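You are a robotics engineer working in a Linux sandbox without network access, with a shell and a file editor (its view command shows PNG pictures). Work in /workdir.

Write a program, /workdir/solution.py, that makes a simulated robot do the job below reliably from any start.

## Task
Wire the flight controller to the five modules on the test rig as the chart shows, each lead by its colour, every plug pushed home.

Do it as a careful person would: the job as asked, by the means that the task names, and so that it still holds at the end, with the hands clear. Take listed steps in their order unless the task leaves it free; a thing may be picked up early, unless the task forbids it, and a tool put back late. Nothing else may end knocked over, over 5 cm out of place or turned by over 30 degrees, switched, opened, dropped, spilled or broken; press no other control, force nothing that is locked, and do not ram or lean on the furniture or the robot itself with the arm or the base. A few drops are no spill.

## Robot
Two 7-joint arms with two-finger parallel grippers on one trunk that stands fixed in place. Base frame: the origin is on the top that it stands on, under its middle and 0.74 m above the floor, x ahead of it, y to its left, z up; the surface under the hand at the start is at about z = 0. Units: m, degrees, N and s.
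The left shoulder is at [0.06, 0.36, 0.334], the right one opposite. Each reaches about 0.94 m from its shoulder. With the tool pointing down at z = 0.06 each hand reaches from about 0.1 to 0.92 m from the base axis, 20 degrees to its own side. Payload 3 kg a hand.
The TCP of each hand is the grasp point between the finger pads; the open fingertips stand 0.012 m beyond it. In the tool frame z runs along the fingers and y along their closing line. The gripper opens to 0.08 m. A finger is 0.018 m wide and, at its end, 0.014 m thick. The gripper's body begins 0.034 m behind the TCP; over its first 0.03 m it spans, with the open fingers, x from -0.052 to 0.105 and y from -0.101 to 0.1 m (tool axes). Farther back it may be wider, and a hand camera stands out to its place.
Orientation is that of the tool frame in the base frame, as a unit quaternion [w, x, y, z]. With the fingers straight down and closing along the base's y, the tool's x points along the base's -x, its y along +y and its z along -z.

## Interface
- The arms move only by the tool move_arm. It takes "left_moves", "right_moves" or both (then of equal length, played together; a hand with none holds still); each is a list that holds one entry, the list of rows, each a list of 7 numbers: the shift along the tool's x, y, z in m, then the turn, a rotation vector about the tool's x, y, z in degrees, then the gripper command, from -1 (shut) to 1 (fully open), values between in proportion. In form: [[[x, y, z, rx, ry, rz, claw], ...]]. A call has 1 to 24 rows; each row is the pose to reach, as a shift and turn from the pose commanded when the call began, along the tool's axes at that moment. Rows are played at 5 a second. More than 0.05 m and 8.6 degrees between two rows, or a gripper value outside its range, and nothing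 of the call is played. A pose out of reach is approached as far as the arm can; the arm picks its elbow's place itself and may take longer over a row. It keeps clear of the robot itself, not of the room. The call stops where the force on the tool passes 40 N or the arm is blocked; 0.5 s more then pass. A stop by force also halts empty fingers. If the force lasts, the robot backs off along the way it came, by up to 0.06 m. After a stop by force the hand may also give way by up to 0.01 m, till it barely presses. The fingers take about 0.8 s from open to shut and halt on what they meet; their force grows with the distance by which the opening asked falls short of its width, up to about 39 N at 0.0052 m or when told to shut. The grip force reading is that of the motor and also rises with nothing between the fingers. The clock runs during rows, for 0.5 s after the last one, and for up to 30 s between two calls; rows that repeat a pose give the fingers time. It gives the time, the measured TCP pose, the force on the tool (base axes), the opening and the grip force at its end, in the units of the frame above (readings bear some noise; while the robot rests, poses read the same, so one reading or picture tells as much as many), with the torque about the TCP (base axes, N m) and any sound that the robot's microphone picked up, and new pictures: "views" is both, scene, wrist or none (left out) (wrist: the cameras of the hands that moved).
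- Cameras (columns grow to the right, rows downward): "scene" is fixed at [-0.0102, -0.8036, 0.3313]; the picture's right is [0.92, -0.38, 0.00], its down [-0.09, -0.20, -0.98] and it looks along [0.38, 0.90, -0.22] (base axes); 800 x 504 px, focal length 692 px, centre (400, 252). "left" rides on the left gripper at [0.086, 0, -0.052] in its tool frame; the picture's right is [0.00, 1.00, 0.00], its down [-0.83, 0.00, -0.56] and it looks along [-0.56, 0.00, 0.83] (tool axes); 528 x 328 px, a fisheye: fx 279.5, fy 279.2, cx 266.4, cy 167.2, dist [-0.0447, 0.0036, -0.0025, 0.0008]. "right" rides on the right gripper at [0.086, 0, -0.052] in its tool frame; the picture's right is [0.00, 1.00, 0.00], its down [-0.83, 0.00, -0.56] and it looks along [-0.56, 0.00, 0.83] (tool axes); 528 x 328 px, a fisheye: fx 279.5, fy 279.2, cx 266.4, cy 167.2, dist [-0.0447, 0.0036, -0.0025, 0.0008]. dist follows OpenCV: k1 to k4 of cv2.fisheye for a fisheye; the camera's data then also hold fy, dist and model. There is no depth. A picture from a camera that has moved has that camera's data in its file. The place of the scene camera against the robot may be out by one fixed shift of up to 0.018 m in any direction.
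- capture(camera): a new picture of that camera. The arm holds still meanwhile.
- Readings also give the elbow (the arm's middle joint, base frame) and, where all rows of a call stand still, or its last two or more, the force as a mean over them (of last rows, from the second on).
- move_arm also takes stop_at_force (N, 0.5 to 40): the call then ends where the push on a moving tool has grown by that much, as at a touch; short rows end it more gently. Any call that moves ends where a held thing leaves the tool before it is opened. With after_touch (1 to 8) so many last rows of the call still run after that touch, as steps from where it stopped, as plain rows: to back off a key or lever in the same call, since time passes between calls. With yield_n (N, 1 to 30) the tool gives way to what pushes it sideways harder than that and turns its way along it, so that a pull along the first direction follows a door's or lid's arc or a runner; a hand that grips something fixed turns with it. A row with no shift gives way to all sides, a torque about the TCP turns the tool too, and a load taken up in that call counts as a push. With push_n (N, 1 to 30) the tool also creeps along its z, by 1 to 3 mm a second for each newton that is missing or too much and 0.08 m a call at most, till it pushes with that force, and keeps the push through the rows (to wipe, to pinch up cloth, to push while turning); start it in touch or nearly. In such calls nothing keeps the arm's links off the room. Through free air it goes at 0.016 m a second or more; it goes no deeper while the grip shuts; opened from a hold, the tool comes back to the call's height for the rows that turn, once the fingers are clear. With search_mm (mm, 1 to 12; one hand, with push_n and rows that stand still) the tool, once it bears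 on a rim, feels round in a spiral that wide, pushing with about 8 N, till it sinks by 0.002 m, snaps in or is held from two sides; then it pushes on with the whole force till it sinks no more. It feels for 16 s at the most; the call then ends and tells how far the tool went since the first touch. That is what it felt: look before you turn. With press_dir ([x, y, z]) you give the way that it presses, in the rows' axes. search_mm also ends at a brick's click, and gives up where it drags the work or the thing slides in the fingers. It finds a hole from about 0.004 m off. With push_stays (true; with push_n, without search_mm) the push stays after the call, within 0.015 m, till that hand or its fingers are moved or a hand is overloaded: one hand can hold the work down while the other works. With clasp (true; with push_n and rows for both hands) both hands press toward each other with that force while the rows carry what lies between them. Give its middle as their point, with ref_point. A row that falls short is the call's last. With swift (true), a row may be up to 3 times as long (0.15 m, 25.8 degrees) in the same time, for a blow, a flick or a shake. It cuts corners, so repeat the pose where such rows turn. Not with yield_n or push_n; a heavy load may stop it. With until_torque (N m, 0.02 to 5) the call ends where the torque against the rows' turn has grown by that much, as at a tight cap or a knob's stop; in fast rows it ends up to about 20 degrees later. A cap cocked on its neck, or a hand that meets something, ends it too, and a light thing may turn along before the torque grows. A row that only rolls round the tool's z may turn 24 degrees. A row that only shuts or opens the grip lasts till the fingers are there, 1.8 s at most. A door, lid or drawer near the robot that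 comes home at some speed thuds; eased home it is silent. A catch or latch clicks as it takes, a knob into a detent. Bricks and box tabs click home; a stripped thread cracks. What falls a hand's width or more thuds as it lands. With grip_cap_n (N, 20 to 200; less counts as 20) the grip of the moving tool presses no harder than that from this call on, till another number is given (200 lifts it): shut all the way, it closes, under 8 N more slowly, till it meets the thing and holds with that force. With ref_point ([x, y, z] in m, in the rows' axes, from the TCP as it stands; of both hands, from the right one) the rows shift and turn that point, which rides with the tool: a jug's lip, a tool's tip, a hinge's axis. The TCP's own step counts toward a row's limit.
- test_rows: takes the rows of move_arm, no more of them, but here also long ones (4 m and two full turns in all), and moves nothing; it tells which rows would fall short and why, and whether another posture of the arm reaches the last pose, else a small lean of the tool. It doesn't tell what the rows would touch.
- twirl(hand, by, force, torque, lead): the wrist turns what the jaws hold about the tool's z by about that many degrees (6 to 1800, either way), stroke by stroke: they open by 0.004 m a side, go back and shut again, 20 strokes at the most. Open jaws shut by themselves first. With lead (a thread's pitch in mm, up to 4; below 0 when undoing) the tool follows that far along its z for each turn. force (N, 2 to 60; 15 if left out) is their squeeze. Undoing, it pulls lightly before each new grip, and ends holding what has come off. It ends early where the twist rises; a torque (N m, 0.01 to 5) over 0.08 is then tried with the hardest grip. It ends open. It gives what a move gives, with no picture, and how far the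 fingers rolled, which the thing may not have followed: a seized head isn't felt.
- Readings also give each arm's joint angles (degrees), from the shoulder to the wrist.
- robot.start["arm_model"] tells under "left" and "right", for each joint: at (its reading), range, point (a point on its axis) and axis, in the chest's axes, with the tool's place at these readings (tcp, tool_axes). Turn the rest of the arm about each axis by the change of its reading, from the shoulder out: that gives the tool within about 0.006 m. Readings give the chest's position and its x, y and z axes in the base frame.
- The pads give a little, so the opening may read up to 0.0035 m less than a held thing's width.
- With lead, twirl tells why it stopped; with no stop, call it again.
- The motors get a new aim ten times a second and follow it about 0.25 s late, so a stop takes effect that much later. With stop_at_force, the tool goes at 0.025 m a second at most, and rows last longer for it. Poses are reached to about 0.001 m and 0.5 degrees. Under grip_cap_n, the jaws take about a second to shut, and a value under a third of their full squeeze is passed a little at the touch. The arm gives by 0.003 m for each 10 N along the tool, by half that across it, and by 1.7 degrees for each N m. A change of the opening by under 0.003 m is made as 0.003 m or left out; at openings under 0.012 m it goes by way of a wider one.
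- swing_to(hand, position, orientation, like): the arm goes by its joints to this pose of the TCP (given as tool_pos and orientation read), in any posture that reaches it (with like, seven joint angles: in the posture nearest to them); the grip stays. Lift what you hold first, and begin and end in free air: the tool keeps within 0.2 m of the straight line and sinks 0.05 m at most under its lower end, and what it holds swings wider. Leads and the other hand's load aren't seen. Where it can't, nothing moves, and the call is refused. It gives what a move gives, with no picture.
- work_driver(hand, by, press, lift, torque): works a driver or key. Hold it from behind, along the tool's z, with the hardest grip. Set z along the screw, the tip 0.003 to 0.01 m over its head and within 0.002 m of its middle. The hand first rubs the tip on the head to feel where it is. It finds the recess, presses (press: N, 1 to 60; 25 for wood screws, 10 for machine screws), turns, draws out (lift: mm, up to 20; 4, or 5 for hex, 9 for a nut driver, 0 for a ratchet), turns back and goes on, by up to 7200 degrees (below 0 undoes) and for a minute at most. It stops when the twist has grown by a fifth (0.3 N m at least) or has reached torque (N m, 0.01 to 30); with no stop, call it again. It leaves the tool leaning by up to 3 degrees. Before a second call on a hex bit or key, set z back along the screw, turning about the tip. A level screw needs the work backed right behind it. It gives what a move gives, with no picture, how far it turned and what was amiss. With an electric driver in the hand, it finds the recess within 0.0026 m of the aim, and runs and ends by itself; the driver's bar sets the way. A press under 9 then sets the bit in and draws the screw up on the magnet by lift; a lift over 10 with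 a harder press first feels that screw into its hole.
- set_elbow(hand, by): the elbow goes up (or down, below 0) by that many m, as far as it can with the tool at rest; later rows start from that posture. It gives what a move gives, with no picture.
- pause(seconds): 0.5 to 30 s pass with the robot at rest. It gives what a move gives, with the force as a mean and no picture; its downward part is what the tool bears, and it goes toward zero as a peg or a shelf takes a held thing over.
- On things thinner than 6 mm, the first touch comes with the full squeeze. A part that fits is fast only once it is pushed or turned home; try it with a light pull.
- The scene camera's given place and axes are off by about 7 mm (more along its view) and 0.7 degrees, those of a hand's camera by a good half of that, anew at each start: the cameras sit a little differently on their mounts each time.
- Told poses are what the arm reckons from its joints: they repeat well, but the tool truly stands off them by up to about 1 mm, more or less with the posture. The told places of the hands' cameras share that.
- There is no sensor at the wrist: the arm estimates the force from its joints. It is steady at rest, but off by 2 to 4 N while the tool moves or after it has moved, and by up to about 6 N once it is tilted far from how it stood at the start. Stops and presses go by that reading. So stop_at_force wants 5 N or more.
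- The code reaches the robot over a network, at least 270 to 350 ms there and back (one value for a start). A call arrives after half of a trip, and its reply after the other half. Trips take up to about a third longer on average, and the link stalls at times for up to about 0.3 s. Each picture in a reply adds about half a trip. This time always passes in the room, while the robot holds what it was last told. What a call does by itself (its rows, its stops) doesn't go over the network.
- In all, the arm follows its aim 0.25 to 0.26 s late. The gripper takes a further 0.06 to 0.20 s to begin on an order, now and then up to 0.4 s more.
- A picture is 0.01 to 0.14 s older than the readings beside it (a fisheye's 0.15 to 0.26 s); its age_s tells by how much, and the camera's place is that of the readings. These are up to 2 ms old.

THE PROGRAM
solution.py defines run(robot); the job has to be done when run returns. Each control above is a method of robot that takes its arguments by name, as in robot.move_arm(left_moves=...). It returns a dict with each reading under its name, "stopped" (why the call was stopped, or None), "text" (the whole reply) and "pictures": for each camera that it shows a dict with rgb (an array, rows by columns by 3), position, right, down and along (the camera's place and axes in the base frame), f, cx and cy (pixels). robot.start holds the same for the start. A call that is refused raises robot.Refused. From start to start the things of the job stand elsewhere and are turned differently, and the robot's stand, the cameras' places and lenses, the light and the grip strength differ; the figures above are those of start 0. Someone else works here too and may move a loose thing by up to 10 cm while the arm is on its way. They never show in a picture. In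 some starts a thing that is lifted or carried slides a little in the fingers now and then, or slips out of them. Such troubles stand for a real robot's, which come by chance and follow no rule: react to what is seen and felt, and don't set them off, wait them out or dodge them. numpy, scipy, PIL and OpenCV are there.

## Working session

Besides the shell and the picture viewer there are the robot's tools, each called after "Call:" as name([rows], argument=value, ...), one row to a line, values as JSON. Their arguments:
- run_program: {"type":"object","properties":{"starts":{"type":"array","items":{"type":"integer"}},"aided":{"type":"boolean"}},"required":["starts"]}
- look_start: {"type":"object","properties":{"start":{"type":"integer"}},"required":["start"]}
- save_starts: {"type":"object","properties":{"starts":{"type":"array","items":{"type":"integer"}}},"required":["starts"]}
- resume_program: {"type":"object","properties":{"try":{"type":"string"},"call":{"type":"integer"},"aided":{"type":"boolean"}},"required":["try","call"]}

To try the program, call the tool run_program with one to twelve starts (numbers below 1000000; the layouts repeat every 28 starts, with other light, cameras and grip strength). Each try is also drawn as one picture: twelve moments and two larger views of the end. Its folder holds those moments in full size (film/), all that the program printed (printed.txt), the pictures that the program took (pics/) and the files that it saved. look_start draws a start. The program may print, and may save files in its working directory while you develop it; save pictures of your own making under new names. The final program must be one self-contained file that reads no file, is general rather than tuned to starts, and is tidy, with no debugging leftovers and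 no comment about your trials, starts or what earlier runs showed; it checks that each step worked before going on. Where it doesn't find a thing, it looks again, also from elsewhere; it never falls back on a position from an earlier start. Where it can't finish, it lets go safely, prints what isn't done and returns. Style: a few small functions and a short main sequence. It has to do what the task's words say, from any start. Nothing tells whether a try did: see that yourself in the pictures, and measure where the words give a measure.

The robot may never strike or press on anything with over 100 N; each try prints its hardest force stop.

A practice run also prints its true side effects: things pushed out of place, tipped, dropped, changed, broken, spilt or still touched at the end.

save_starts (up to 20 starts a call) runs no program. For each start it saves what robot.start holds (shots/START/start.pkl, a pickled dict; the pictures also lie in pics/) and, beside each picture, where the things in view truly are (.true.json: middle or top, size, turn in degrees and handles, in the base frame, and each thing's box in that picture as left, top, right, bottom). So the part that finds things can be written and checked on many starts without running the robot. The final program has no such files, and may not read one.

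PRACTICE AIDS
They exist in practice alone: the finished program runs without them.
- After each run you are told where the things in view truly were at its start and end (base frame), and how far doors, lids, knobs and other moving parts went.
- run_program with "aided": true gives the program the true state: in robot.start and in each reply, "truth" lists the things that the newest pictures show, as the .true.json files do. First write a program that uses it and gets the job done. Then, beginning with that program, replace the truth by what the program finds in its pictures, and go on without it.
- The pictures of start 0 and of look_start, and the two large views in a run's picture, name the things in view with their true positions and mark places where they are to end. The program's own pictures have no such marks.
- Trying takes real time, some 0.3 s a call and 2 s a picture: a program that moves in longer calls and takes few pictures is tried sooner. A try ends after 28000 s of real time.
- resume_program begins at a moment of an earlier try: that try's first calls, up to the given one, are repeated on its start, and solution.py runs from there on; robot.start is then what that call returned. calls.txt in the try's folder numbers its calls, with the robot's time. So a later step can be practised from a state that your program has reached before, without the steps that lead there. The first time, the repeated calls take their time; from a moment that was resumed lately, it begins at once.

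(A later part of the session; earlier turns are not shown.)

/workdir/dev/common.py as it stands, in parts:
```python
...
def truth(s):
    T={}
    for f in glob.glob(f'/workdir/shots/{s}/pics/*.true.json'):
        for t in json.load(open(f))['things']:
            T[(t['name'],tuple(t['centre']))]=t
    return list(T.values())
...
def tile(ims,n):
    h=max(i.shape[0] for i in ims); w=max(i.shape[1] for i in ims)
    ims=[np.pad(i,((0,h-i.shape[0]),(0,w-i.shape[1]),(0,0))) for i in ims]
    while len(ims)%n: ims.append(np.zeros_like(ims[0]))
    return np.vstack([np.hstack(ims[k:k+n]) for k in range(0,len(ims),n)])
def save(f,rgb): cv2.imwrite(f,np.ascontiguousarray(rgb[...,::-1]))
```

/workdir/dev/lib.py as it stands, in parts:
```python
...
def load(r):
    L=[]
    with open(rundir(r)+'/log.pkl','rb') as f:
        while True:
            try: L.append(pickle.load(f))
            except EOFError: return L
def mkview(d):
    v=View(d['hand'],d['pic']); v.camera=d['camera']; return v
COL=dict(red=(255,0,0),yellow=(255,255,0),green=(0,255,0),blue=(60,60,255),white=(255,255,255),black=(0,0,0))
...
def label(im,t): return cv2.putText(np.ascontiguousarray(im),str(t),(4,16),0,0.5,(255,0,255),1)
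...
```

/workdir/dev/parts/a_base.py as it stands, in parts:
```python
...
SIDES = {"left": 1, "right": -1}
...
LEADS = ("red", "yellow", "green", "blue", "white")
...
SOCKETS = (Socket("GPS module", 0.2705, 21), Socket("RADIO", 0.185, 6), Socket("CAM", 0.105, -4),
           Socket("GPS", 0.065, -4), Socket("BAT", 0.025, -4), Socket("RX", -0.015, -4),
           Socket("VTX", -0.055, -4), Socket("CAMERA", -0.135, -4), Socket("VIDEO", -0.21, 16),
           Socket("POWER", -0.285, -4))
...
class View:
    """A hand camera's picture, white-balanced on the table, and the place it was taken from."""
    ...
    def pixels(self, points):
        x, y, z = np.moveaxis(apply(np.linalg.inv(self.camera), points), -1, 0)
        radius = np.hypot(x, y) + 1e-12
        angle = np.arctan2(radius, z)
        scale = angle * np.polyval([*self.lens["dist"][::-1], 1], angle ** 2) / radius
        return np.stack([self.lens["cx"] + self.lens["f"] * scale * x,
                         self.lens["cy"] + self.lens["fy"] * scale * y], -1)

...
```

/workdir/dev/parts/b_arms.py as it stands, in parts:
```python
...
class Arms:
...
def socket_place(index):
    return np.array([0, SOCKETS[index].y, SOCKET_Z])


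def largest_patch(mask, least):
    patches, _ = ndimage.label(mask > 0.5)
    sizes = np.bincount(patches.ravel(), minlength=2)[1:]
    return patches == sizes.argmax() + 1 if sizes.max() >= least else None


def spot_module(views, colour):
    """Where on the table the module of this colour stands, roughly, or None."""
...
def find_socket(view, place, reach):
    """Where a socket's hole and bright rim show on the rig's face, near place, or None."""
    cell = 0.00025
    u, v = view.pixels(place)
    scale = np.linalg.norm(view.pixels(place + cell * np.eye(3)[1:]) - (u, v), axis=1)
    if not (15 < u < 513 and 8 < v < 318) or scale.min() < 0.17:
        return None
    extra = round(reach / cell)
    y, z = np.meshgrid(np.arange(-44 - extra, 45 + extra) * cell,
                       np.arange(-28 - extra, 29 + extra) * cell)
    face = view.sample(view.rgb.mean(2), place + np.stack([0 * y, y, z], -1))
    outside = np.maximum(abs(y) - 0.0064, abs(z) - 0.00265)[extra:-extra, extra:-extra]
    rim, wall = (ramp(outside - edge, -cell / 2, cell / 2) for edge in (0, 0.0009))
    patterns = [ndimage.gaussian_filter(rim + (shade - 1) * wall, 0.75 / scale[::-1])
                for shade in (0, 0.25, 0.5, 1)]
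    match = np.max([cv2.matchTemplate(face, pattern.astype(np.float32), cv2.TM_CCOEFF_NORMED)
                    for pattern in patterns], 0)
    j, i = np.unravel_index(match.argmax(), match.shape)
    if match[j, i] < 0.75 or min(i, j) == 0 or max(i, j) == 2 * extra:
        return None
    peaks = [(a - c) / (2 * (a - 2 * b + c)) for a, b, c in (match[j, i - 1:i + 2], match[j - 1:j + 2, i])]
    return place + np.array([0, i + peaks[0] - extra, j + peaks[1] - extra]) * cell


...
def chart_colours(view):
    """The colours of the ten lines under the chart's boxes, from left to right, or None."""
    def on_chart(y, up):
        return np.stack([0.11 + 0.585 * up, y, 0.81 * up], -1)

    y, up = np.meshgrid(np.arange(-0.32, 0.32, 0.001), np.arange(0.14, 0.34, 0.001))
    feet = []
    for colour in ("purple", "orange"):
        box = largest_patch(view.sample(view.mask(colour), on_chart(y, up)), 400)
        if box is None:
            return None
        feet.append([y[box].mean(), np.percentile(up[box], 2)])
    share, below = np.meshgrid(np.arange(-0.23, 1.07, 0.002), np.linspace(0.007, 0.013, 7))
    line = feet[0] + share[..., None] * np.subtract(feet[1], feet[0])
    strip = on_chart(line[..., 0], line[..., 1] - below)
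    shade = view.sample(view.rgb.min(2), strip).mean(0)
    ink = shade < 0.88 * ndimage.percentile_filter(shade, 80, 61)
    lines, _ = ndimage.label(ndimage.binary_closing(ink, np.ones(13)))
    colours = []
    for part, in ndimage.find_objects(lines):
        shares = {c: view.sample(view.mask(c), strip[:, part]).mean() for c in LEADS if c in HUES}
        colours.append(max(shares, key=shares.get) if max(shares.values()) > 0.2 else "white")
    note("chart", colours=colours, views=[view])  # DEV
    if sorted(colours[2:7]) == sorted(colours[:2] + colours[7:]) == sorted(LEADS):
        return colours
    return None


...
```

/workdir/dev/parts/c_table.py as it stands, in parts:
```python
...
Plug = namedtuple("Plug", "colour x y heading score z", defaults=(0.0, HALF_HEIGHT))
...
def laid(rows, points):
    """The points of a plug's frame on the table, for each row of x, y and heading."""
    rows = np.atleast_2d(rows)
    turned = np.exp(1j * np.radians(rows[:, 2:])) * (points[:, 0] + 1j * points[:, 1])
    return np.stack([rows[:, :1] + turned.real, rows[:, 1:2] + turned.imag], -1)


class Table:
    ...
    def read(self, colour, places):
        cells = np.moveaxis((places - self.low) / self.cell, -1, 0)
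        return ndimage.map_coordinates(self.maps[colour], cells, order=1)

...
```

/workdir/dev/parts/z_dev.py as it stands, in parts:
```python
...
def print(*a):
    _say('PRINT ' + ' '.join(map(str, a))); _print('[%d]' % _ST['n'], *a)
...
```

```bash
cd /workdir; cat > dev/rmap.py <<'E'
import pickle,re,numpy as np,glob
R=pickle.load(open(glob.glob('/workdir/runs/014*/reach.pkl')[0],'rb'))
def bad(t):
    if 'every row' in t: return []
    m=re.search(r'short: row ([\d, ]+)',t); return [int(a) for a in re.findall(r'\d+',m.group(1))]
M={}
for (h,tilt,yaw,x,way),(ys,t) in R.items():
    b=bad(t)
    for i,y in enumerate(ys): M[h,tilt,yaw,x,int(round(y/0.04))]=(i+2) not in b
print(set(re.sub(r'[\d.]+','N',t)[:200] for _,t in list(R.values())[:40]))
for tilt in (-12,0,12,22):
    print('tilt',tilt,' columns y=+.64..-.64 step .04; yaw -100,-50,0,50,100')
    for x in (0.38,0.34,0.3,0.26,0.22,0.18):
        print(x,' '.join(''.join('.LRB'[M.get(('left',tilt,yaw,x,j),0)+2*M.get(('right',tilt,yaw,x,j),0)] for j in range(16,-17,-1)) for yaw in (-100,-50,0,50,100)))
E
python3 dev/rmap.py
```

```text
{'left hand would fall short: row N, N, N (row N: the arm is stretched; short by N m and N degrees; no clear posture reaches the last pose from here)', 'every row is in reach', "left hand would fall short: row N, N, N, N, N, N, N, N, N, N, N, N (row N: the arm would meet the robot's body; short by N m and N degrees; another posture of the arm reaches the last pose)", "left hand would fall short: row N, N, N, N, N, N, N, N, N, N (row N: the arm would meet the robot's body; short by N m and N degrees; another posture of the arm reaches the last pose)", 'left hand would fall short: row N, N, N, N, N, N, N (row N: the arm would meet the other arm; short by N m and N degrees; no clear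 posture reaches the last pose from here)', "left hand would fall short: row N, N, N, N, N, N (row N: the arm would meet the robot's body; short by N m and N degrees; no clear posture reaches the last pose from here)", "left hand would fall short: row N, N, N, N, N, N, N (row N: the arm would meet the robot's body; short by N m and N degrees; no clear posture reaches the last pose from here)", "left hand would fall short: row N, N, N, N, N, N, N, N (row N: the arm would meet the robot's body; short by N m and N degrees; no clear posture reaches the last pose from here)", 'left hand would fall short: row N, N, N, N (row N: the arm is stretched; short by N m and N degrees; no clear posture reaches the last pose from here)', "left hand would fall short: row N, N, N, N, N, N, N, N, N (row N: the arm would meet the robot's body; short by N m and N degrees; another posture of the arm reaches the last pose)", "left hand would fall short: row N, N, N, N, N (row N: the arm would meet the robot's body; short by N m and N degrees; no clear posture reaches the last pose from here)", "left hand would fall short: row N, N, N, N, N, N, N, N, N, N, N (row N: the arm would meet the robot's body; short by N m and N degrees; another posture of the arm reaches the last pose)", 'left hand would fall short: row N, N (row N: the arm is stretched; short by N m and N degrees; no clear posture reaches the last pose from here)'}
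tilt -12  columns y=+.64..-.64 step .04; yaw -100,-50,0,50,100
0.38 LLLLLLLLLLLBBBBBBBBBBBBBBRRRRRRRR LLLLLLLBBBBBBBBBBBBBBBBBBRRRRRRRR LLLLLLLLBBBBBBBBBBBBBBBBBRRRRRRRR LLLLLLLLBBBBBBBBBBBBBBBBBBRRRRRRR LLLLLLLLBBBBBBBBBBBBBBRRRRRRRRRRR
0.34 LLLLLLLLLLLBBBBBBBBBBBBBBRRRRRRRR LLLLLLBBBBBBBBBBBBBBBBBBBRRRRRRRR LLLLLLLBBBBBBBBBBBBBBBBBBBRRRRRRR LLLLLLLLBBBBBBBBBBBBBBBBBBBRRRRRR LLLLLLLLBBBBBBBBBBBBBBRRRRRRRRRRR
0.3 LLLLLLLLLLLBBBBBBBBBBBBBBBRRRRRRR LLLLLLBBBBBBBBBBBBBBBBBBBBRRRRRRR LLLLLLLBBBBBBBBBBBBBBBBBBBRRRRRRR LLLLLLLBBBBBBBBBBBBBBBBBBBBRRRRRR LLLLLLLBBBBBBBBBBBBBBBRRRRRRRRRRR
0.26 .........LLLBBBBBBBBBBBB......... LLLLLLLBBBBBBBBBBBBBBBBBBBRRRRRRR LLLLLLBBBBBBBBBBBBBBBBBBBBBRRRRRR LLLLLLLBBBBBBBBBBBBBBBBBBBBRRRRRR .........BBBBBBBBBBBBRRRR........
0.22 ..........LLBBBBBBBBBBB.......... ..........BBBBBBBBBBBB........... ..........BBBBBBBBBBBBB.......... ...........BBBBBBBBBBBB.......... ..........BBBBBBBBBBBRR..........
0.18 ...........LLBBBLBBBBB........... ...........BBBBBBBBBB............ ..........BBBBBBBBBBBBB.......... ............BBBBBBBBBB........... ...........BBBBBRBBBRR...........
tilt 0  columns y=+.64..-.64 step .04; yaw -100,-50,0,50,100
0.38 LLLLLLLLLLLLLBBBBBBBBBBBBBRRRRRRR LLLLLLLBBBBBBBBBBBBBBBBBBBRRRRRRR LLLLLLLBBBBBBBBBBBBBBBBBBBRRRRRRR LLLLLLLBBBBBBBBBBBBBBBBBBBRRRRRRR LLLLLLLBBBBBBBBBBBBBRRRRRRRRRRRRR
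0.34 LLLLLLLLLLLLLLBBBBBBBBBBBBRRRRRRR LLLLLLLBBBBBBBBBBBBBBBBBBBRRRRRRR LLLLLLLBBBBBBBBBBBBBBBBBBBRRRRRRR LLLLLLLBBBBBBBBBBBBBBBBBBBRRRRRRR LLLLLLLBBBBBBBBBBBBBRRRRRRRRRRRRR
0.3 LLLLLLLLLLLLLLBBBBBBBBBBBBBRRRRRR LLLLLLLLBBBBBBBBBBBBBBBBBBBRRRRRR LLLLLLBBBBBBBBBBBBBBBBBBBBBRRRRRR LLLLLLBBBBBBBBBBBBBBBBBBBBRRRRRRR LLLLLLBBBBBBBBBBBBBRRRRRRRRRRRRRR
0.26 .........LLLLLBBBBBBBBBBB........ LLLLLLLLLBBBBBBBBBBBBBBBBBBRRRRRR .........BBBBBBBBBBBBBBB......... LLLLLLBBBBBBBBBBBBBBBBBBRRRRRRRRR ........BBBBBBBBBBRRRRRR.........
0.22 ..........LLLLLBLBBBBBB.......... ...........BBBBBBBBBBB........... ..........BBBBBBBBBBBBB.......... ...........BBBBBBBBBBB........... ..........BBBBBBRRRRRRR..........
0.18 ...........LLLLLLBBBBBB.......... ............BBBBBBBBB............ ..........RBBBBBBBBBBBL.......... ............BBBBBBBBB............ ..........BBBBBBRRRRRR...........
tilt 12  columns y=+.64..-.64 step .04; yaw -100,-50,0,50,100
0.38 LLLLLLLLLLLLLLLBBBBBBBBBBBBRRRRRR LLLLLLLLBBBBBBBBBBBBBBBBBBBRRRRRR LLLLLLLBBBBBBBBBBBBBBBBBBBRRRRRRR LLLLLLBBBBBBBBBBBBBBBBBBBRRRRRRRR LLLLLLBBBBBBBBBBBBRRRRRRRRRRRRRRR
0.34 LLLLLLLLLLLLLLLLBBBBBBBBBBBRRRRRR LLLLLLLBBBBBBBBBBBBBBBBBBBBRRRRRR LLLLLLBBBBBBBBBBBBBBBBBBBBBRRRRRR LLLLLLBBBBBBBBBBBBBBBBBBBBRRRRRRR LLLLLLBBBBBBBBBBBRRRRRRRRRRRRRRRR
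0.3 LLLLLLLLLLLLLLLLLBBBBBBBBBBRRRRRR LLLLLLLLLBBBBBBBBBBBBBBBBBBRRRRRR LLLLLLBBBBBBBBBBBBBBBBBBBBBRRRRRR LLLLLLBBBBBBBBBBBBBBBBBRRRRRRRRRR LLLLLLBBBBBBBBBBRRRRRRRRRRRRRRRRR
0.26 .........LLLLLLLLLBBBBBBBLL...... LLLLLLLLLLBBBBBBBBBBBBBBBLL...... .........BBBBBBBBBBBBBBB......... ......RRBBBBBBBBBBBBBBBRRRRRRRRRR .....RR.BBBBBBBRRRRRRRRRR........
0.22 ...........LLLLLLLLBBBBB......... ...........BBBBBBBBBBB........... ..........BBBBBBBBBBBBB.......... ...........BBBBBBBBBBB........... .........BBBBBRRRRRRRR...........
0.18 ...........LLLLLLLLLBBL.......... ............BBBBLBBBBB........... ...........RRBBBBBBLLL........... ...........BBBBBRBBBB............ ..........RBBRRRRRRRRR...........
tilt 22  columns y=+.64..-.64 step .04; yaw -100,-50,0,50,100
0.38 LLLLLLLLLLLLLLLLLLBBBBBBBBBRRRRRR LLLLLLLLBBBBBBBBBBBBBBBBBBBRRRRRR LLLLLLLBBBBBBBBBBBBBBBBBBBRRRRRRR LLLLLLBBBBBBBBBBBBBBBBBBBRRRRRRRR LLLLLLBBBBBBBBBRRRRRRRRRRRRRRRRRR
0.34 LLLLLLLLLLLLLLLLLLBBBBBBBBBBRRRRR LLLLLLLLBBBBBBBBBBBBBBBBBBLL..... LLLLLLLBBBBBBBBBBBBBBBBBBBRRRRRRR .....RRBBBBBBBBBBBBBBBBBBRRRRRRRR LLLLLBBBBBBBBBBRRRRRRRRRRRRRRRRRR
0.3 LLLLLLLLLLLLLLLLLLLBBBBBBBBBRRRRR LLLLLLLLLLBBBBBBBBBBBBBBLLLL..... ........RBBBBBBBBBBBBBBBL........ .....RRRRBBBBBBBBBBBBBBRRRRRRRRRR LLLLLBBBBBBBBBRRRRRRRRRRRRRRRRRRR
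0.26 ......LLLLLLLLLLLLLLBBBBBRLBRRRRR ........LLLBBBBBBBBBBBBL......... ..........RRRBBBBBBBLLL.......... .........RBBBBBBBBBBBBRRR........ .....RRLBBBBBRRRRRRRRRRRRRRRRRRRR
0.22 ...........LLLLLLLLLBBBB......... ............BBBBBBBBBB........... ..........RRRBBBBBBBLLL.......... ...........BBBBBBBBBB............ .........BBBBRRRRRRRRR...........
0.18 ...........LLLLLLLLLLLL.......... ............LLLLLLLLLL........... .............LLL....L............ ...........BRRRRRRRRR............ ..........RRRRRRRRRRRR...........
```

```bash
cd /workdir; ls shots | tr '\n' ' '; ls shots/0 shots/0/pics; python3 - <<'E'
import json
print(json.dumps(json.load(open('/workdir/shots/0/pics/000_scene.true.json')))[:900])
E
cat dev/common.py | head -60
```

```text
0 1 10 11 12 13 14 15 16 17 18 19 2 20 21 22 23 24 25 26 27 3 4 5 6 7 8 9 shots/0:
pics
start.pkl

shots/0/pics:
000_left.json
000_left.png
000_left.true.json
000_right.json
000_right.png
000_right.true.json
000_scene.json
000_scene.png
000_scene.true.json
{"time_s": 0.0, "things": [{"name": "yellow lead", "centre": [0.162, -0.032, 0.003], "corners": [[0.116, 0.013, 0.002], [0.101, -0.066, 0.002], [0.25, -0.09, 0.007], [0.257, 0.014, 0.007]], "top_z": 0.007, "box": [328, 348, 373, 392]}, {"name": "yellow plug", "centre": [0.277, 0.013, 0.007], "size": [0.018, 0.014, 0.044], "yaw": -94.0, "tilt": 90, "foot_top_z": [0.0, 0.014], "box": [350, 340, 383, 356]}, {"name": "yellow plug", "centre": [0.27, -0.091, 0.007], "size": [0.018, 0.014, 0.044], "yaw": -94.0, "tilt": 90, "foot_top_z": [0.0, 0.014], "box": [372, 368, 409, 386]}, {"name": "blue plug", "centre": [0.259, 0.156, 0.007], "size": [0.018, 0.014, 0.044], "yaw": -68.0, "tilt": 90, "foot_top_z": [0.0, 0.014], "box": [327, 312, 337, 324]}, {"name": "red lead", "centre": [0.237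, 0.146, 0.003], "corners": [[0.326, 0.204, 0.007], [0.182, 0.182, 0.002], [0.178, 0.108, 0.002], [0.332, 0.1, 0.
import pickle, numpy as np, cv2, json, glob
def proj(p, P):
    P=np.asarray(P,float); d=P-np.asarray(p['position'])
    x=d@np.asarray(p['right']); y=d@np.asarray(p['down']); z=d@np.asarray(p['along'])
    if p.get('model')=='fisheye':
        r=np.hypot(x,y)+1e-12; th=np.arctan2(r,z); k=p['dist']
        td=th*(1+k[0]*th**2+k[1]*th**4+k[2]*th**6+k[3]*th**8)
        return np.stack([p['cx']+p['f']*td*x/r, p['cy']+p['fy']*td*y/r],-1)
    return np.stack([p['cx']+p['f']*x/z, p['cy']+p['f']*y/z],-1)
def plane(p,o,u,v,w,h,res):
    a,b=np.meshgrid(np.arange(int(w/res))*res,np.arange(int(h/res))*res)
    P=np.asarray(o)+a[...,None]*np.asarray(u)+b[...,None]*np.asarray(v)
    uv=proj(p,P).astype(np.float32)
    return cv2.remap(p['rgb'],uv[...,0],uv[...,1],cv2.INTER_CUBIC)
def truth(s):
    T={}
    for f in glob.glob(f'/workdir/shots/{s}/pics/*.true.json'):
        for t in json.load(open(f))['things']:
            T[(t['name'],tuple(t['centre']))]=t
    return list(T.values())
def loadpic(f):
    p=json.load(open(f.replace('.png','.json')))
    for k in ('position','right','down','along','dist'):
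        if k in p: p[k]=np.array(p[k])
    p['rgb']=cv2.imread(f)[...,::-1].copy()
    return p
def tile(ims,n):
    h=max(i.shape[0] for i in ims); w=max(i.shape[1] for i in ims)
    ims=[np.pad(i,((0,h-i.shape[0]),(0,w-i.shape[1]),(0,0))) for i in ims]
    while len(ims)%n: ims.append(np.zeros_like(ims[0]))
    return np.vstack([np.hstack(ims[k:k+n]) for k in range(0,len(ims),n)])
def save(f,rgb): cv2.imwrite(f,np.ascontiguousarray(rgb[...,::-1]))
```

```bash
cd /workdir; ls dev dev/*.pkl *.pkl 2>/dev/null | tr '\n' ' '; cat > dev/lay.py <<'E'
exec(open('/workdir/dev/lib.py').read())
WIR='blue green yellow blue red green white yellow white red'.split()
def layout(s):
    T=C.truth(s); ch=[t for t in T if 'chart' in t['name']][0]['centre']
    P=[t for t in T if 'plug' in t['name']]
    st=pickle.load(open(f'/workdir/shots/{s}/start.pkl','rb'))
    V=[View(h,st['pictures'][h]) for h in SIDES]
    ys=[]
    for c,y0 in (('purple',0.185),('orange',-0.285)):
        m=spot_module(V,c)
        if m is not None: ys.append(m[1]-y0)
    face=0.415 if ch[0]<0.64 else 0.465
    yc=ch[1] if not ys else np.median(ys+[ch[1]])
    return face,yc,[Plug(t['name'].split()[0],t['centre'][0]-face,t['centre'][1]-yc,t['yaw']+90) for t in P]
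if __name__=='__main__':
    LAY={s:layout(s) for s in range(28)}
    pickle.dump({s:(f,y,[tuple(p) for p in P]) for s,(f,y,P) in LAY.items()},open('/workdir/dev/lay.pkl','wb'))
    ims=[]
    for s,(face,yc,P) in LAY.items():
        im=np.full((170,400,3),120,np.uint8); px=lambda x,y:(int(200-y*380),int(12-x*380))
        cv2.line(im,px(0,.33),px(0,-.33),(0,0,0),3)
        for y in (.36,-.36): cv2.circle(im,px(.06-face,y-yc),int(.1*380),(200,200,200),-1)
        cv2.circle(im,px(-face,-yc),int(.07*380),(60,60,60),-1)
        for c in LEADS:
            l,r=(SOCKETS[i].y for i,k in enumerate(WIR) if k==c); d=np.sqrt(.37**2-(l-r)**2)/2-.01; a=np.linspace(0,np.pi,30)
            cv2.polylines(im,[np.array([px(-.034-d*np.sin(t),(l+r+(l-r)*np.cos(t))/2) for t in a])],False,COL[c],1)
        for p in P:
            q=laid(p[1:4],np.array([[.013,.009],[.023,0],[.013,-.009],[-.013,-.009],[-.013,.009],[-.013,0],[-.16,0]]))[0]
            cv2.fillPoly(im,[np.array([px(*k) for k in q[:5]])],COL[p.colour]); cv2.line(im,px(*q[5]),px(*q[6]),COL[p.colour],2)
        ims.append(label(im,'%d %.3f %.2f n%d'%(s,face,yc,len(P))))
    C.save('/workdir/pics/a.png',C.tile(ims,4))
E
python3 dev/lay.py
```

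```text
dev: build.py cal.py cal2.py common.py det.py lib.py m2.py motion.py parts rmap.py show.py sv.py sweep.py sweep2.py t.py t1.py t2.py t3.py t4.py v1.py x_look.py x_post.py x_reach.py 
```

View /workdir/pics/a.png

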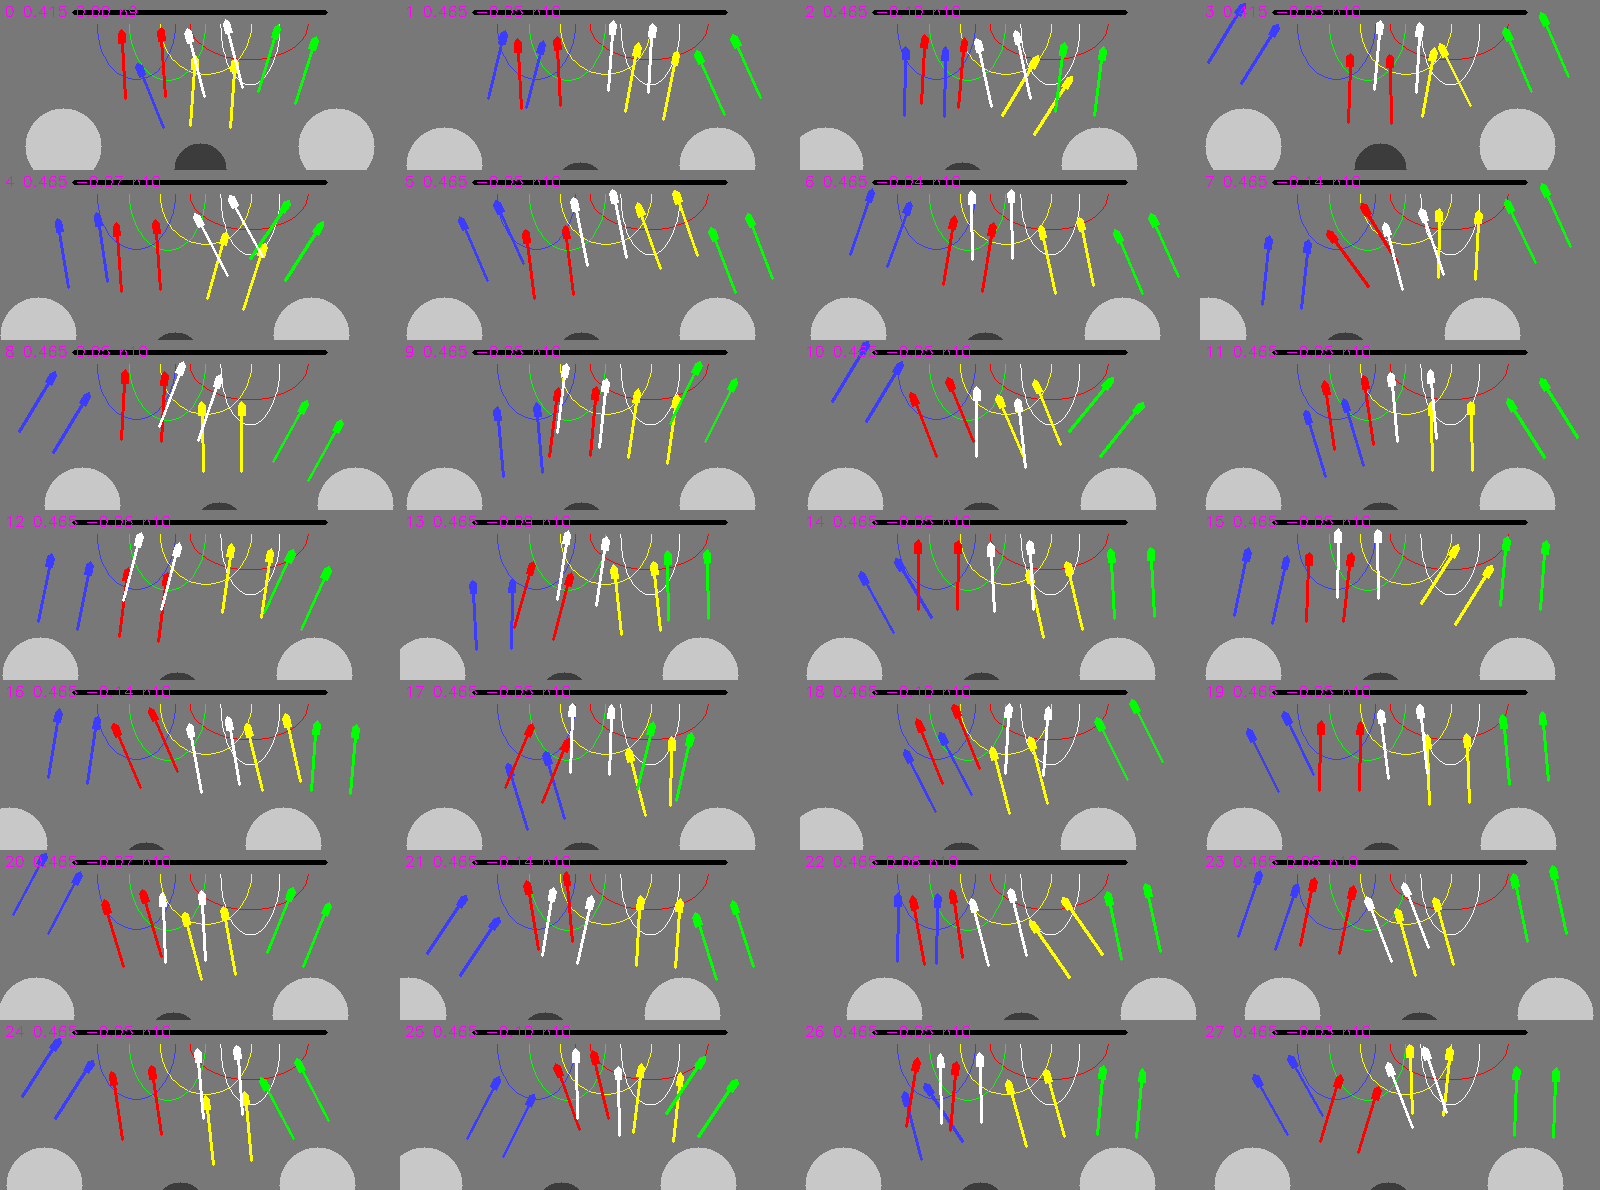

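```bash
cd /workdir; cat dev/x_post.py | head -40; tail -30 runs/011*/printed.txt | cut -c1-200; python3 - <<'E'
exec(open('/workdir/dev/lib.py').read())
L=load('012_start5'); ims=[]
for i,l in enumerate(L):
    if l['tag']=='held':
        v=mkview(l['views'][0]); c=v.pixels(l['expected'][:3,3]).round().astype(int); o=(c-[60,50]).clip(0,[407,227])
        im=cv2.resize((v.rgb[o[1]:o[1]+100,o[0]:o[0]+120]*140).clip(0,255).astype(np.uint8),None,fx=2.5,fy=2.5,interpolation=cv2.INTER_CUBIC)[::-1,::-1]
        ims.append(label(im,'%d %s'%(l['n'],L[i+1]['hole'] is not None)))
C.save('/workdir/pics/a.png',C.tile(ims,4))
E
```

```text
def run(robot):
    R = _Proxy(robot); arms = Arms(R)
    def J(t): _say(t + ' ' + ' | '.join(' '.join('%d' % a for a in arms.reading[h + '_joint angles']) + ' e%.2f' % arms.reading[h + '_elbow'][2] for h in SIDES) + ' t %.0f' % arms.reading['clock'])
    arms.move({hand: frame([*arms.at(hand)[:2, 3], 0.37], arms.at(hand)[:3, :3]) for hand in SIDES})
    arms.move({'left': tool([.36, .2, .3]), 'right': tool([.36, -.3, .3])})
    arms.rig = pose([0.465, -0.15, 0])
    def up(h):
        try: arms.reading = R.set_elbow(hand=h, by=0.3)
        except R.Refused as e: _say('refused' + str(e)[:200])
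    for k in range(6):
        for l, r in ((0.35, -0.12), (0.12, -0.35)):
            arms.move({"left": tool([-0.03, l, 0.26], 0, -30), "right": tool([-0.03, r, 0.26], 0, -30)})
        J('survey')
        h = ('left', 'right')[k % 2]; y = (-0.1, 0.1, -0.2, 0.2, 0.1, 0.3)[k]
        arms.take_turn(h, y); J('turn')
        up('left'); up('right'); J(' up')
        if k == 0: _say(arms.reading['text'][-400:])
        arms.move({h: tool([-0.15, y, 0.1], (-60, 60)[k % 2], 12)}); J('low')
        arms.move({h: tool([-0.06, 0, 0.1], 0, 12)}); J('sock')
        arms.move({h: tool([-0.06, 0, 0.2], 0, 12)}); up(h); J(' up')
```

View /workdir/pics/a.png

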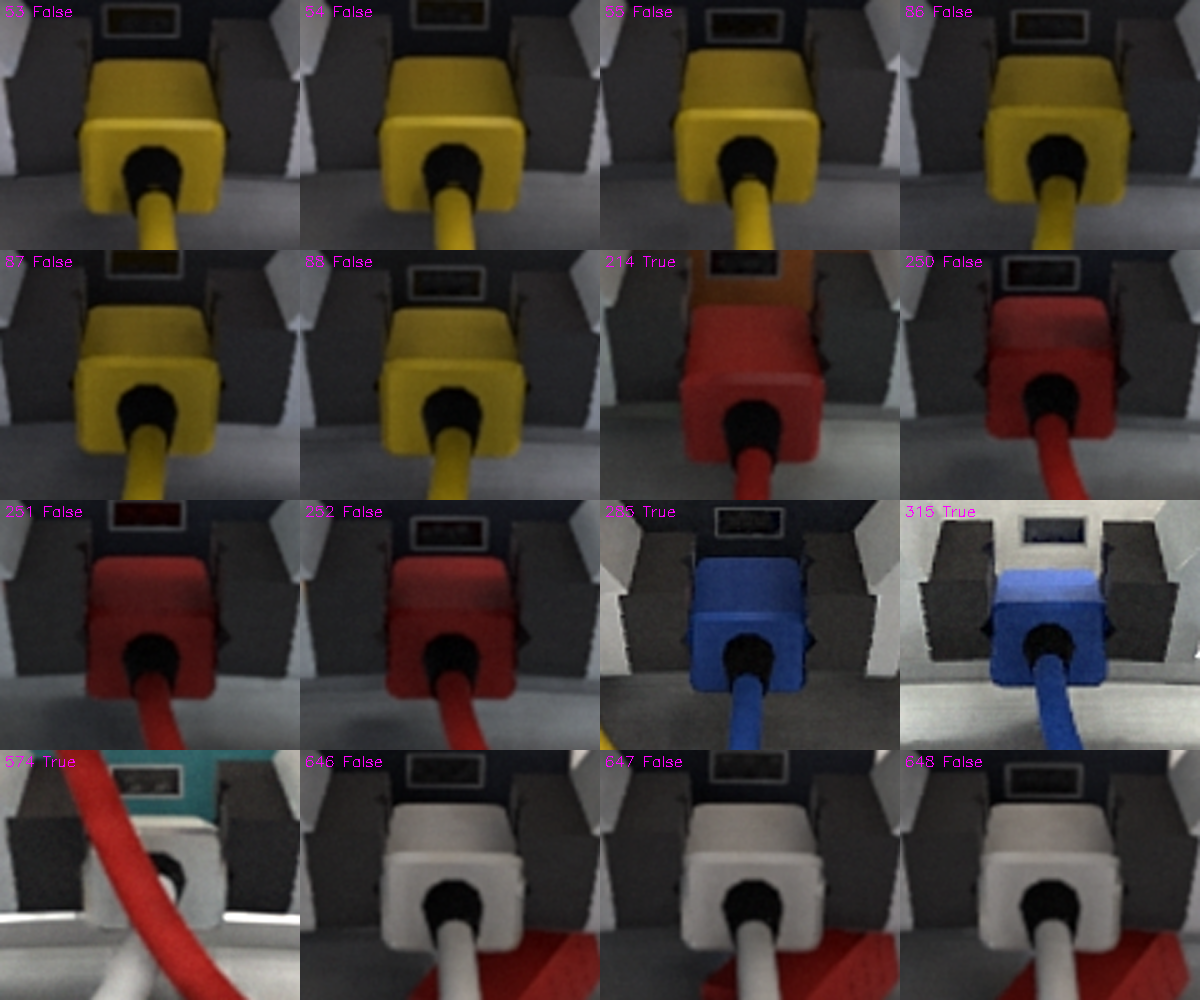

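```bash
cd /workdir; python3 - <<'E'
import re
p='dev/parts/b_arms.py'; s=open(p).read()
s=s.replace("""np.arange(-44 - extra, 45 + extra) * cell,
                       np.arange(-28 - extra, 29 + extra) * cell)""","""np.arange(-35 - extra, 36 + extra) * cell,
                       np.arange(-19 - extra, 20 + extra) * cell)""")
s=s.replace("""    patches, _ = ndimage.label(mask > 0.5)
""","""    patches, _ = ndimage.label(ndimage.binary_closing(mask > 0.5, np.ones((bridge, 1))))
""").replace("def largest_patch(mask, least):","def largest_patch(mask, least, bridge=1):").replace("on_chart(y, up)), 400)","on_chart(y, up)), 400, 15)")
open(p,'w').write(s)
E
cat > dev/t5.py <<'E'
exec(open('/workdir/dev/lib.py').read())
for r in ('012_start16','012_start5'):
    L=load(r)
    for i,l in enumerate(L):
        if l['tag']=='chart': print(chart_colours(mkview(l['views'][0])))
        if l['tag']=='held':
            v=mkview(l['views'][0]); k=np.argmin([abs(s.y-l['expected'][1,3]) for s in SOCKETS]); h=find_socket(v,socket_place(k),0.004)
            print(l['n'],None if h is None else (h-socket_place(k))*1e3,end=' ')
    l=[l for l in L if l['tag']=='calibrated'][-1]; V=[mkview(v) for v in l['views']]
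    for reach in (0.018,0.003):
        E=np.array([f-socket_place(k) for v in V for k in range(10) if (f:=find_socket(v,socket_place(k),reach)) is not None])*1e3
        d=np.linalg.norm(E,axis=1); print('\n',reach,len(E),(d>1.5).sum(),np.median(d))
E
python3 dev/t5.py
```

```text
['blue', 'green', 'yellow', 'blue', 'red', 'green', 'white', 'yellow', 'white', 'red']
['blue', 'green', 'yellow', 'blue', 'red', 'green', 'white', 'yellow', 'white', 'red']
['blue', 'green', 'yellow', 'blue', 'red', 'green', 'white', 'yellow', 'white', 'red']
['blue', 'green', 'yellow', 'blue', 'red', 'green', 'white', 'yellow', 'white', 'red']
['blue', 'green', 'yellow', 'blue', 'red', 'green', 'white', 'yellow', 'white', 'red']
['blue', 'green', 'yellow', 'blue', 'red', 'green', 'white', 'yellow', 'white', 'red']

 0.018 68 2 0.32772182483514045

 0.003 68 2 0.32771845700488095
['blue', 'green', 'yellow', 'blue', 'red', 'green', 'white', 'yellow', 'white', 'red']
53 [ 0.   -0.1   0.17] 54 None 55 [ 0.   -0.09  0.29] 86 [ 0.   -0.11  0.1 ] 87 None 88 [ 0.    0.15 -0.12] 214 [0.   0.27 0.07] 250 [0.   0.25 0.2 ] 251 None 252 [ 0.   -0.09  0.3 ] 285 [ 0.    0.07 -0.1 ] 315 [ 0.   -0.39  0.4 ] 574 [ 0.    0.09 -0.  ] 646 [0.   0.04 0.16] 647 None 648 [ 0.   -0.01  0.09] 
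 0.018 68 0 0.24002633579494548

 0.003 68 0 0.24002677781410603
```

```bash
cd /workdir; python3 - <<'E'
import pickle
s=pickle.load(open('shots/0/start.pkl','rb'))
m=s['arm_model']['left']; print(type(m)); print(str(m)[:1500])
E
cut -c1-130 runs/010*/notes.txt | head -24; cut -c1-130 runs/011*/notes.txt | grep -v '^[a-z ]*[a-z_]*:' | head -44; grep -n swing runs/010*/solution.py | cut -c1-250
```

```text
<class 'dict'>
{'at': [3.6, -1.46, 2.44, 123.34, 0.07, 58.13, 6.0], 'range': [[-164.0, 164.0], [-99.0, 99.0], [-164.0, 164.0], [6.0, 174.0], [-164.0, 164.0], [-33.0, 179.0], [-209.0, 119.0]], 'point': [[0.06, 0.36, 0.0], [0.06, 0.36, 0.0], [0.0519, 0.3605, 0.3159], [0.134, 0.3518, 0.318], [0.5016, 0.3131, 0.1853], [0.5016, 0.3131, 0.1853], [0.5891, 0.3039, 0.0783]], 'axis': [[0.0, 0.0, -1.0], [0.0627, 0.998, 0.0], [0.0255, -0.0016, -0.9997], [0.1051, 0.9945, 0.0011], [-0.8445, 0.0887, 0.5281], [0.1045, 0.9945, 0.0], [0.0001, 0.0, 1.0]], 'slides': [False, False, False, False, False, False, False], 'tcp': [0.5891, 0.3039, -0.0217], 'tool_axes': [[-1.0, 0.0, 0.0001], [0.0, 1.0, 0.0], [-0.0001, 0.0, -1.0]]}
 15    ! move_arm  ['right hand out of reach, approached as far as the arm can: row 3 (row 3: joint 5, 6 at its end (1 is at the s
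 15    ! move missed left:([-0.03 0.35 0.26] [-0.149 -0.369 0.0367 0.364 23 -0.0219] [1 -0.2 -0.1]) right:([-0.03 -0.12 0.26] [-0.
 16    ! move_arm  ['right hand out of reach, approached as far as the arm can: row 1 (row 1: joint 5, 6 at its end (1 is at the s
 16    ! move missed left:([-0.03 0.12 0.26] [-0.141 -0.562 0.0316 0.141 21.5 -0.0815] [0 1.2 0.5]) right:([-0.03 -0.35 0.26] [-0.
 17    ! move_arm  ['right hand out of reach, approached as far as the arm can: row 2 (row 2: joint 5, 6 at its end (1 is at the s
 17    ! move missed left:([-0.06 -0.2 0.24] [-0.104 -0.804 0.0527 0 -8.02 -0.115] [0.1 0.5 -0.3]) right:([-0.215 -0.53 0.33] [0.1
 18    ! move_arm  ['left hand out of reach, approached as far as the arm can: row 15 (row 15: the arm would meet the other arm; s
 18    ! move missed left:([-0.15 -0.2 0.1] [-0.145 -0.177 0.108 1.98 -8.54 18.2] [0.5 1.1 -0.3])
 19    ! move_arm  ['left hand out of reach, approached as far as the arm can: row 1 (row 1: the arm would meet the other arm; sho
 19    ! move missed left:([-0.06 0 0.1] [-0.0824 0.0311 0.0807 -16 -9.96 -39.1] [0.6 1.1 -0.2])
 20    ! move_arm  ['left hand out of reach, approached as far as the arm can: row 1 (row 1: the arm would meet the other arm; sho
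 20    ! move missed left:([-0.06 0 0.2] [-0.105 0.0248 -0.0166 -16 -9.96 -39.1] [0.5 1.2 -0.4])
 37    ! move_arm  ['right hand out of reach, approached as far as the arm can: row 2 (row 2: joint 4 at its end (1 is at the shou
 37    ! move missed right:([-0.06 0 0.1] [-0.236 0.0991 0.0954 19.7 -0.029 48.4] [-2.1 0.2 -0.1])
 38    ! move_arm  ['right hand out of reach, approached as far as the arm can: row 1 (row 1: joint 4 at its end (1 is at the shou
 38    ! move missed right:([-0.06 0 0.2] [-0.268 0.103 0.001 19.4 -0.119 47.4] [-1.8 0 0])
  4 survey 35 16 4 105 17 82 33 e0.61 | -17 -2 0 130 -8 81 -13 e0.65 t 10
  5 turn 58 32 2 86 -2 61 62 e0.56 | -33 -34 -23 149 -14 63 -47 e0.64 t 12
  6    ! set_elbow  ['left hand out of reach, approached as far as the arm can: row 1']
  7    ! set_elbow  ['right hand out of reach, approached as far as the arm can: row 1']
  7  up 58 31 2 86 -2 61 62 e0.56 | -42 -32 -15 149 -9 62 -51 e0.64 t 14
  7 , 0.001]
right_joint angles: [-42.7, -32.2, -15.4, 149.3, -9.2, 62.4, -51.6]
right hand out of reach, approached as far as the arm can: row 1
  8 low 55 34 11 110 -17 24 19 e0.55 | -42 -32 -15 149 -9 62 -51 e0.64 t 18
  9 sock 65 29 -9 117 -12 27 69 e0.57 | -42 -32 -15 149 -9 62 -51 e0.64 t 20
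 11    ! set_elbow  ['left hand out of reach, approached as far as the arm can: row 1']
 11  up 65 18 -8 117 -12 38 67 e0.61 | -42 -32 -15 149 -9 62 -51 e0.64 t 23
 13 survey 50 17 -12 105 22 83 30 e0.61 | -29 -2 13 130 -7 81 -13 e0.65 t 30
 14 turn 7 -59 -55 145 -45 81 -20 e0.53 | -11 -11 53 141 12 46 32 e0.65 t 35
 15    ! set_elbow  ['left hand out of reach, approached as far as the arm can: row 1']
 16    ! set_elbow  ['right hand out of reach, approached as far as the arm can: row 1']
 16  up -41 -32 -16 149 -9 62 -51 e0.64 | -11 -11 53 141 12 46 32 e0.65 t 38
 17 low -41 -32 -16 149 -9 62 -51 e0.64 | 7 7 36 161 -25 1 8 e0.64 t 41
 18 sock -41 -32 -16 149 -9 62 -51 e0.64 | 25 5 0 158 -43 7 68 e0.64 t 43
 20    ! set_elbow  ['right hand out of reach, approached as far as the arm can: row 1']
 20  up -41 -32 -16 149 -9 62 -51 e0.64 | 28 -15 3 160 -13 24 43 e0.66 t 46
 22 survey 1 21 42 106 6 79 42 e0.60 | 12 -2 -28 130 -9 81 -12 e0.65 t 53
 23 turn 51 58 28 45 -24 80 71 e0.44 | -9 -44 -44 147 -31 69 -33 e0.60 t 56
 24    ! set_elbow  ['left hand out of reach, approached as far as the arm can: row 1']
 25    ! set_elbow  ['right hand out of reach, approached as far as the arm can: row 1']
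 25  up 55 56 18 45 -15 79 69 e0.44 | -46 -31 -12 149 -7 61 -53 e0.65 t 59
 26 low 52 50 22 84 -29 38 27 e0.48 | -45 -31 -12 149 -7 61 -53 e0.65 t 62
 27 sock 52 29 4 116 -24 29 77 e0.57 | -45 -31 -12 149 -7 61 -53 e0.65 t 65
 29    ! set_elbow  ['left hand out of reach, approached as far as the arm can: row 1']
 29  up 50 18 7 116 -19 40 71 e0.61 | -45 -31 -12 149 -7 61 -53 e0.65 t 68
 31 survey 33 16 7 105 17 81 34 e0.61 | -32 -2 16 130 -7 81 -13 e0.65 t 75
 32 turn -6 -46 -46 147 -33 71 -30 e0.59 | -7 8 57 127 -10 48 57 e0.64 t 80
 33    ! set_elbow  ['left hand out of reach, approached as far as the arm can: row 1']
 34    ! set_elbow  ['right hand out of reach, approached as far as the arm can: row 1']
 34  up -32 -34 -24 149 -15 63 -46 e0.64 | -7 8 57 127 -10 48 57 e0.64 t 84
 35 low -32 -34 -24 149 -15 63 -46 e0.64 | 5 21 44 143 -52 14 36 e0.61 t 86
 36 sock -32 -34 -24 149 -15 63 -46 e0.64 | 0 5 23 157 -50 9 73 e0.64 t 89
 38    ! set_elbow  ['right hand out of reach, approached as far as the arm can: row 1']
 38  up -32 -34 -24 149 -15 63 -46 e0.64 | 8 -16 26 160 0 23 33 e0.66 t 92
 40 survey 11 18 31 106 10 79 39 e0.61 | -10 -2 -6 130 -8 81 -12 e0.65 t 99
 41 turn 17 5 32 127 -4 48 52 e0.64 | -26 -36 -29 149 -19 64 -42 e0.63 t 102
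 42    ! set_elbow  ['left hand out of reach, approached as far as the arm can: row 1']
 43    ! set_elbow  ['right hand out of reach, approached as far as the arm can: row 1']
 43  up 17 5 32 127 -4 48 52 e0.64 | -55 -31 -3 149 -2 61 -57 e0.65 t 105
773:    def swing(h):
776:        try: arms.reading = R.swing_to(hand=h, position=list(p), orientation=list(arms.reading[h + '_orientation']), like=[-float(az), j[1], 0, j[3], 0, j[5], -float(az)])
778:        J(' swing ' + h)
784:        if k > 1: swing(h); swing(('right', 'left')[k % 2])
```

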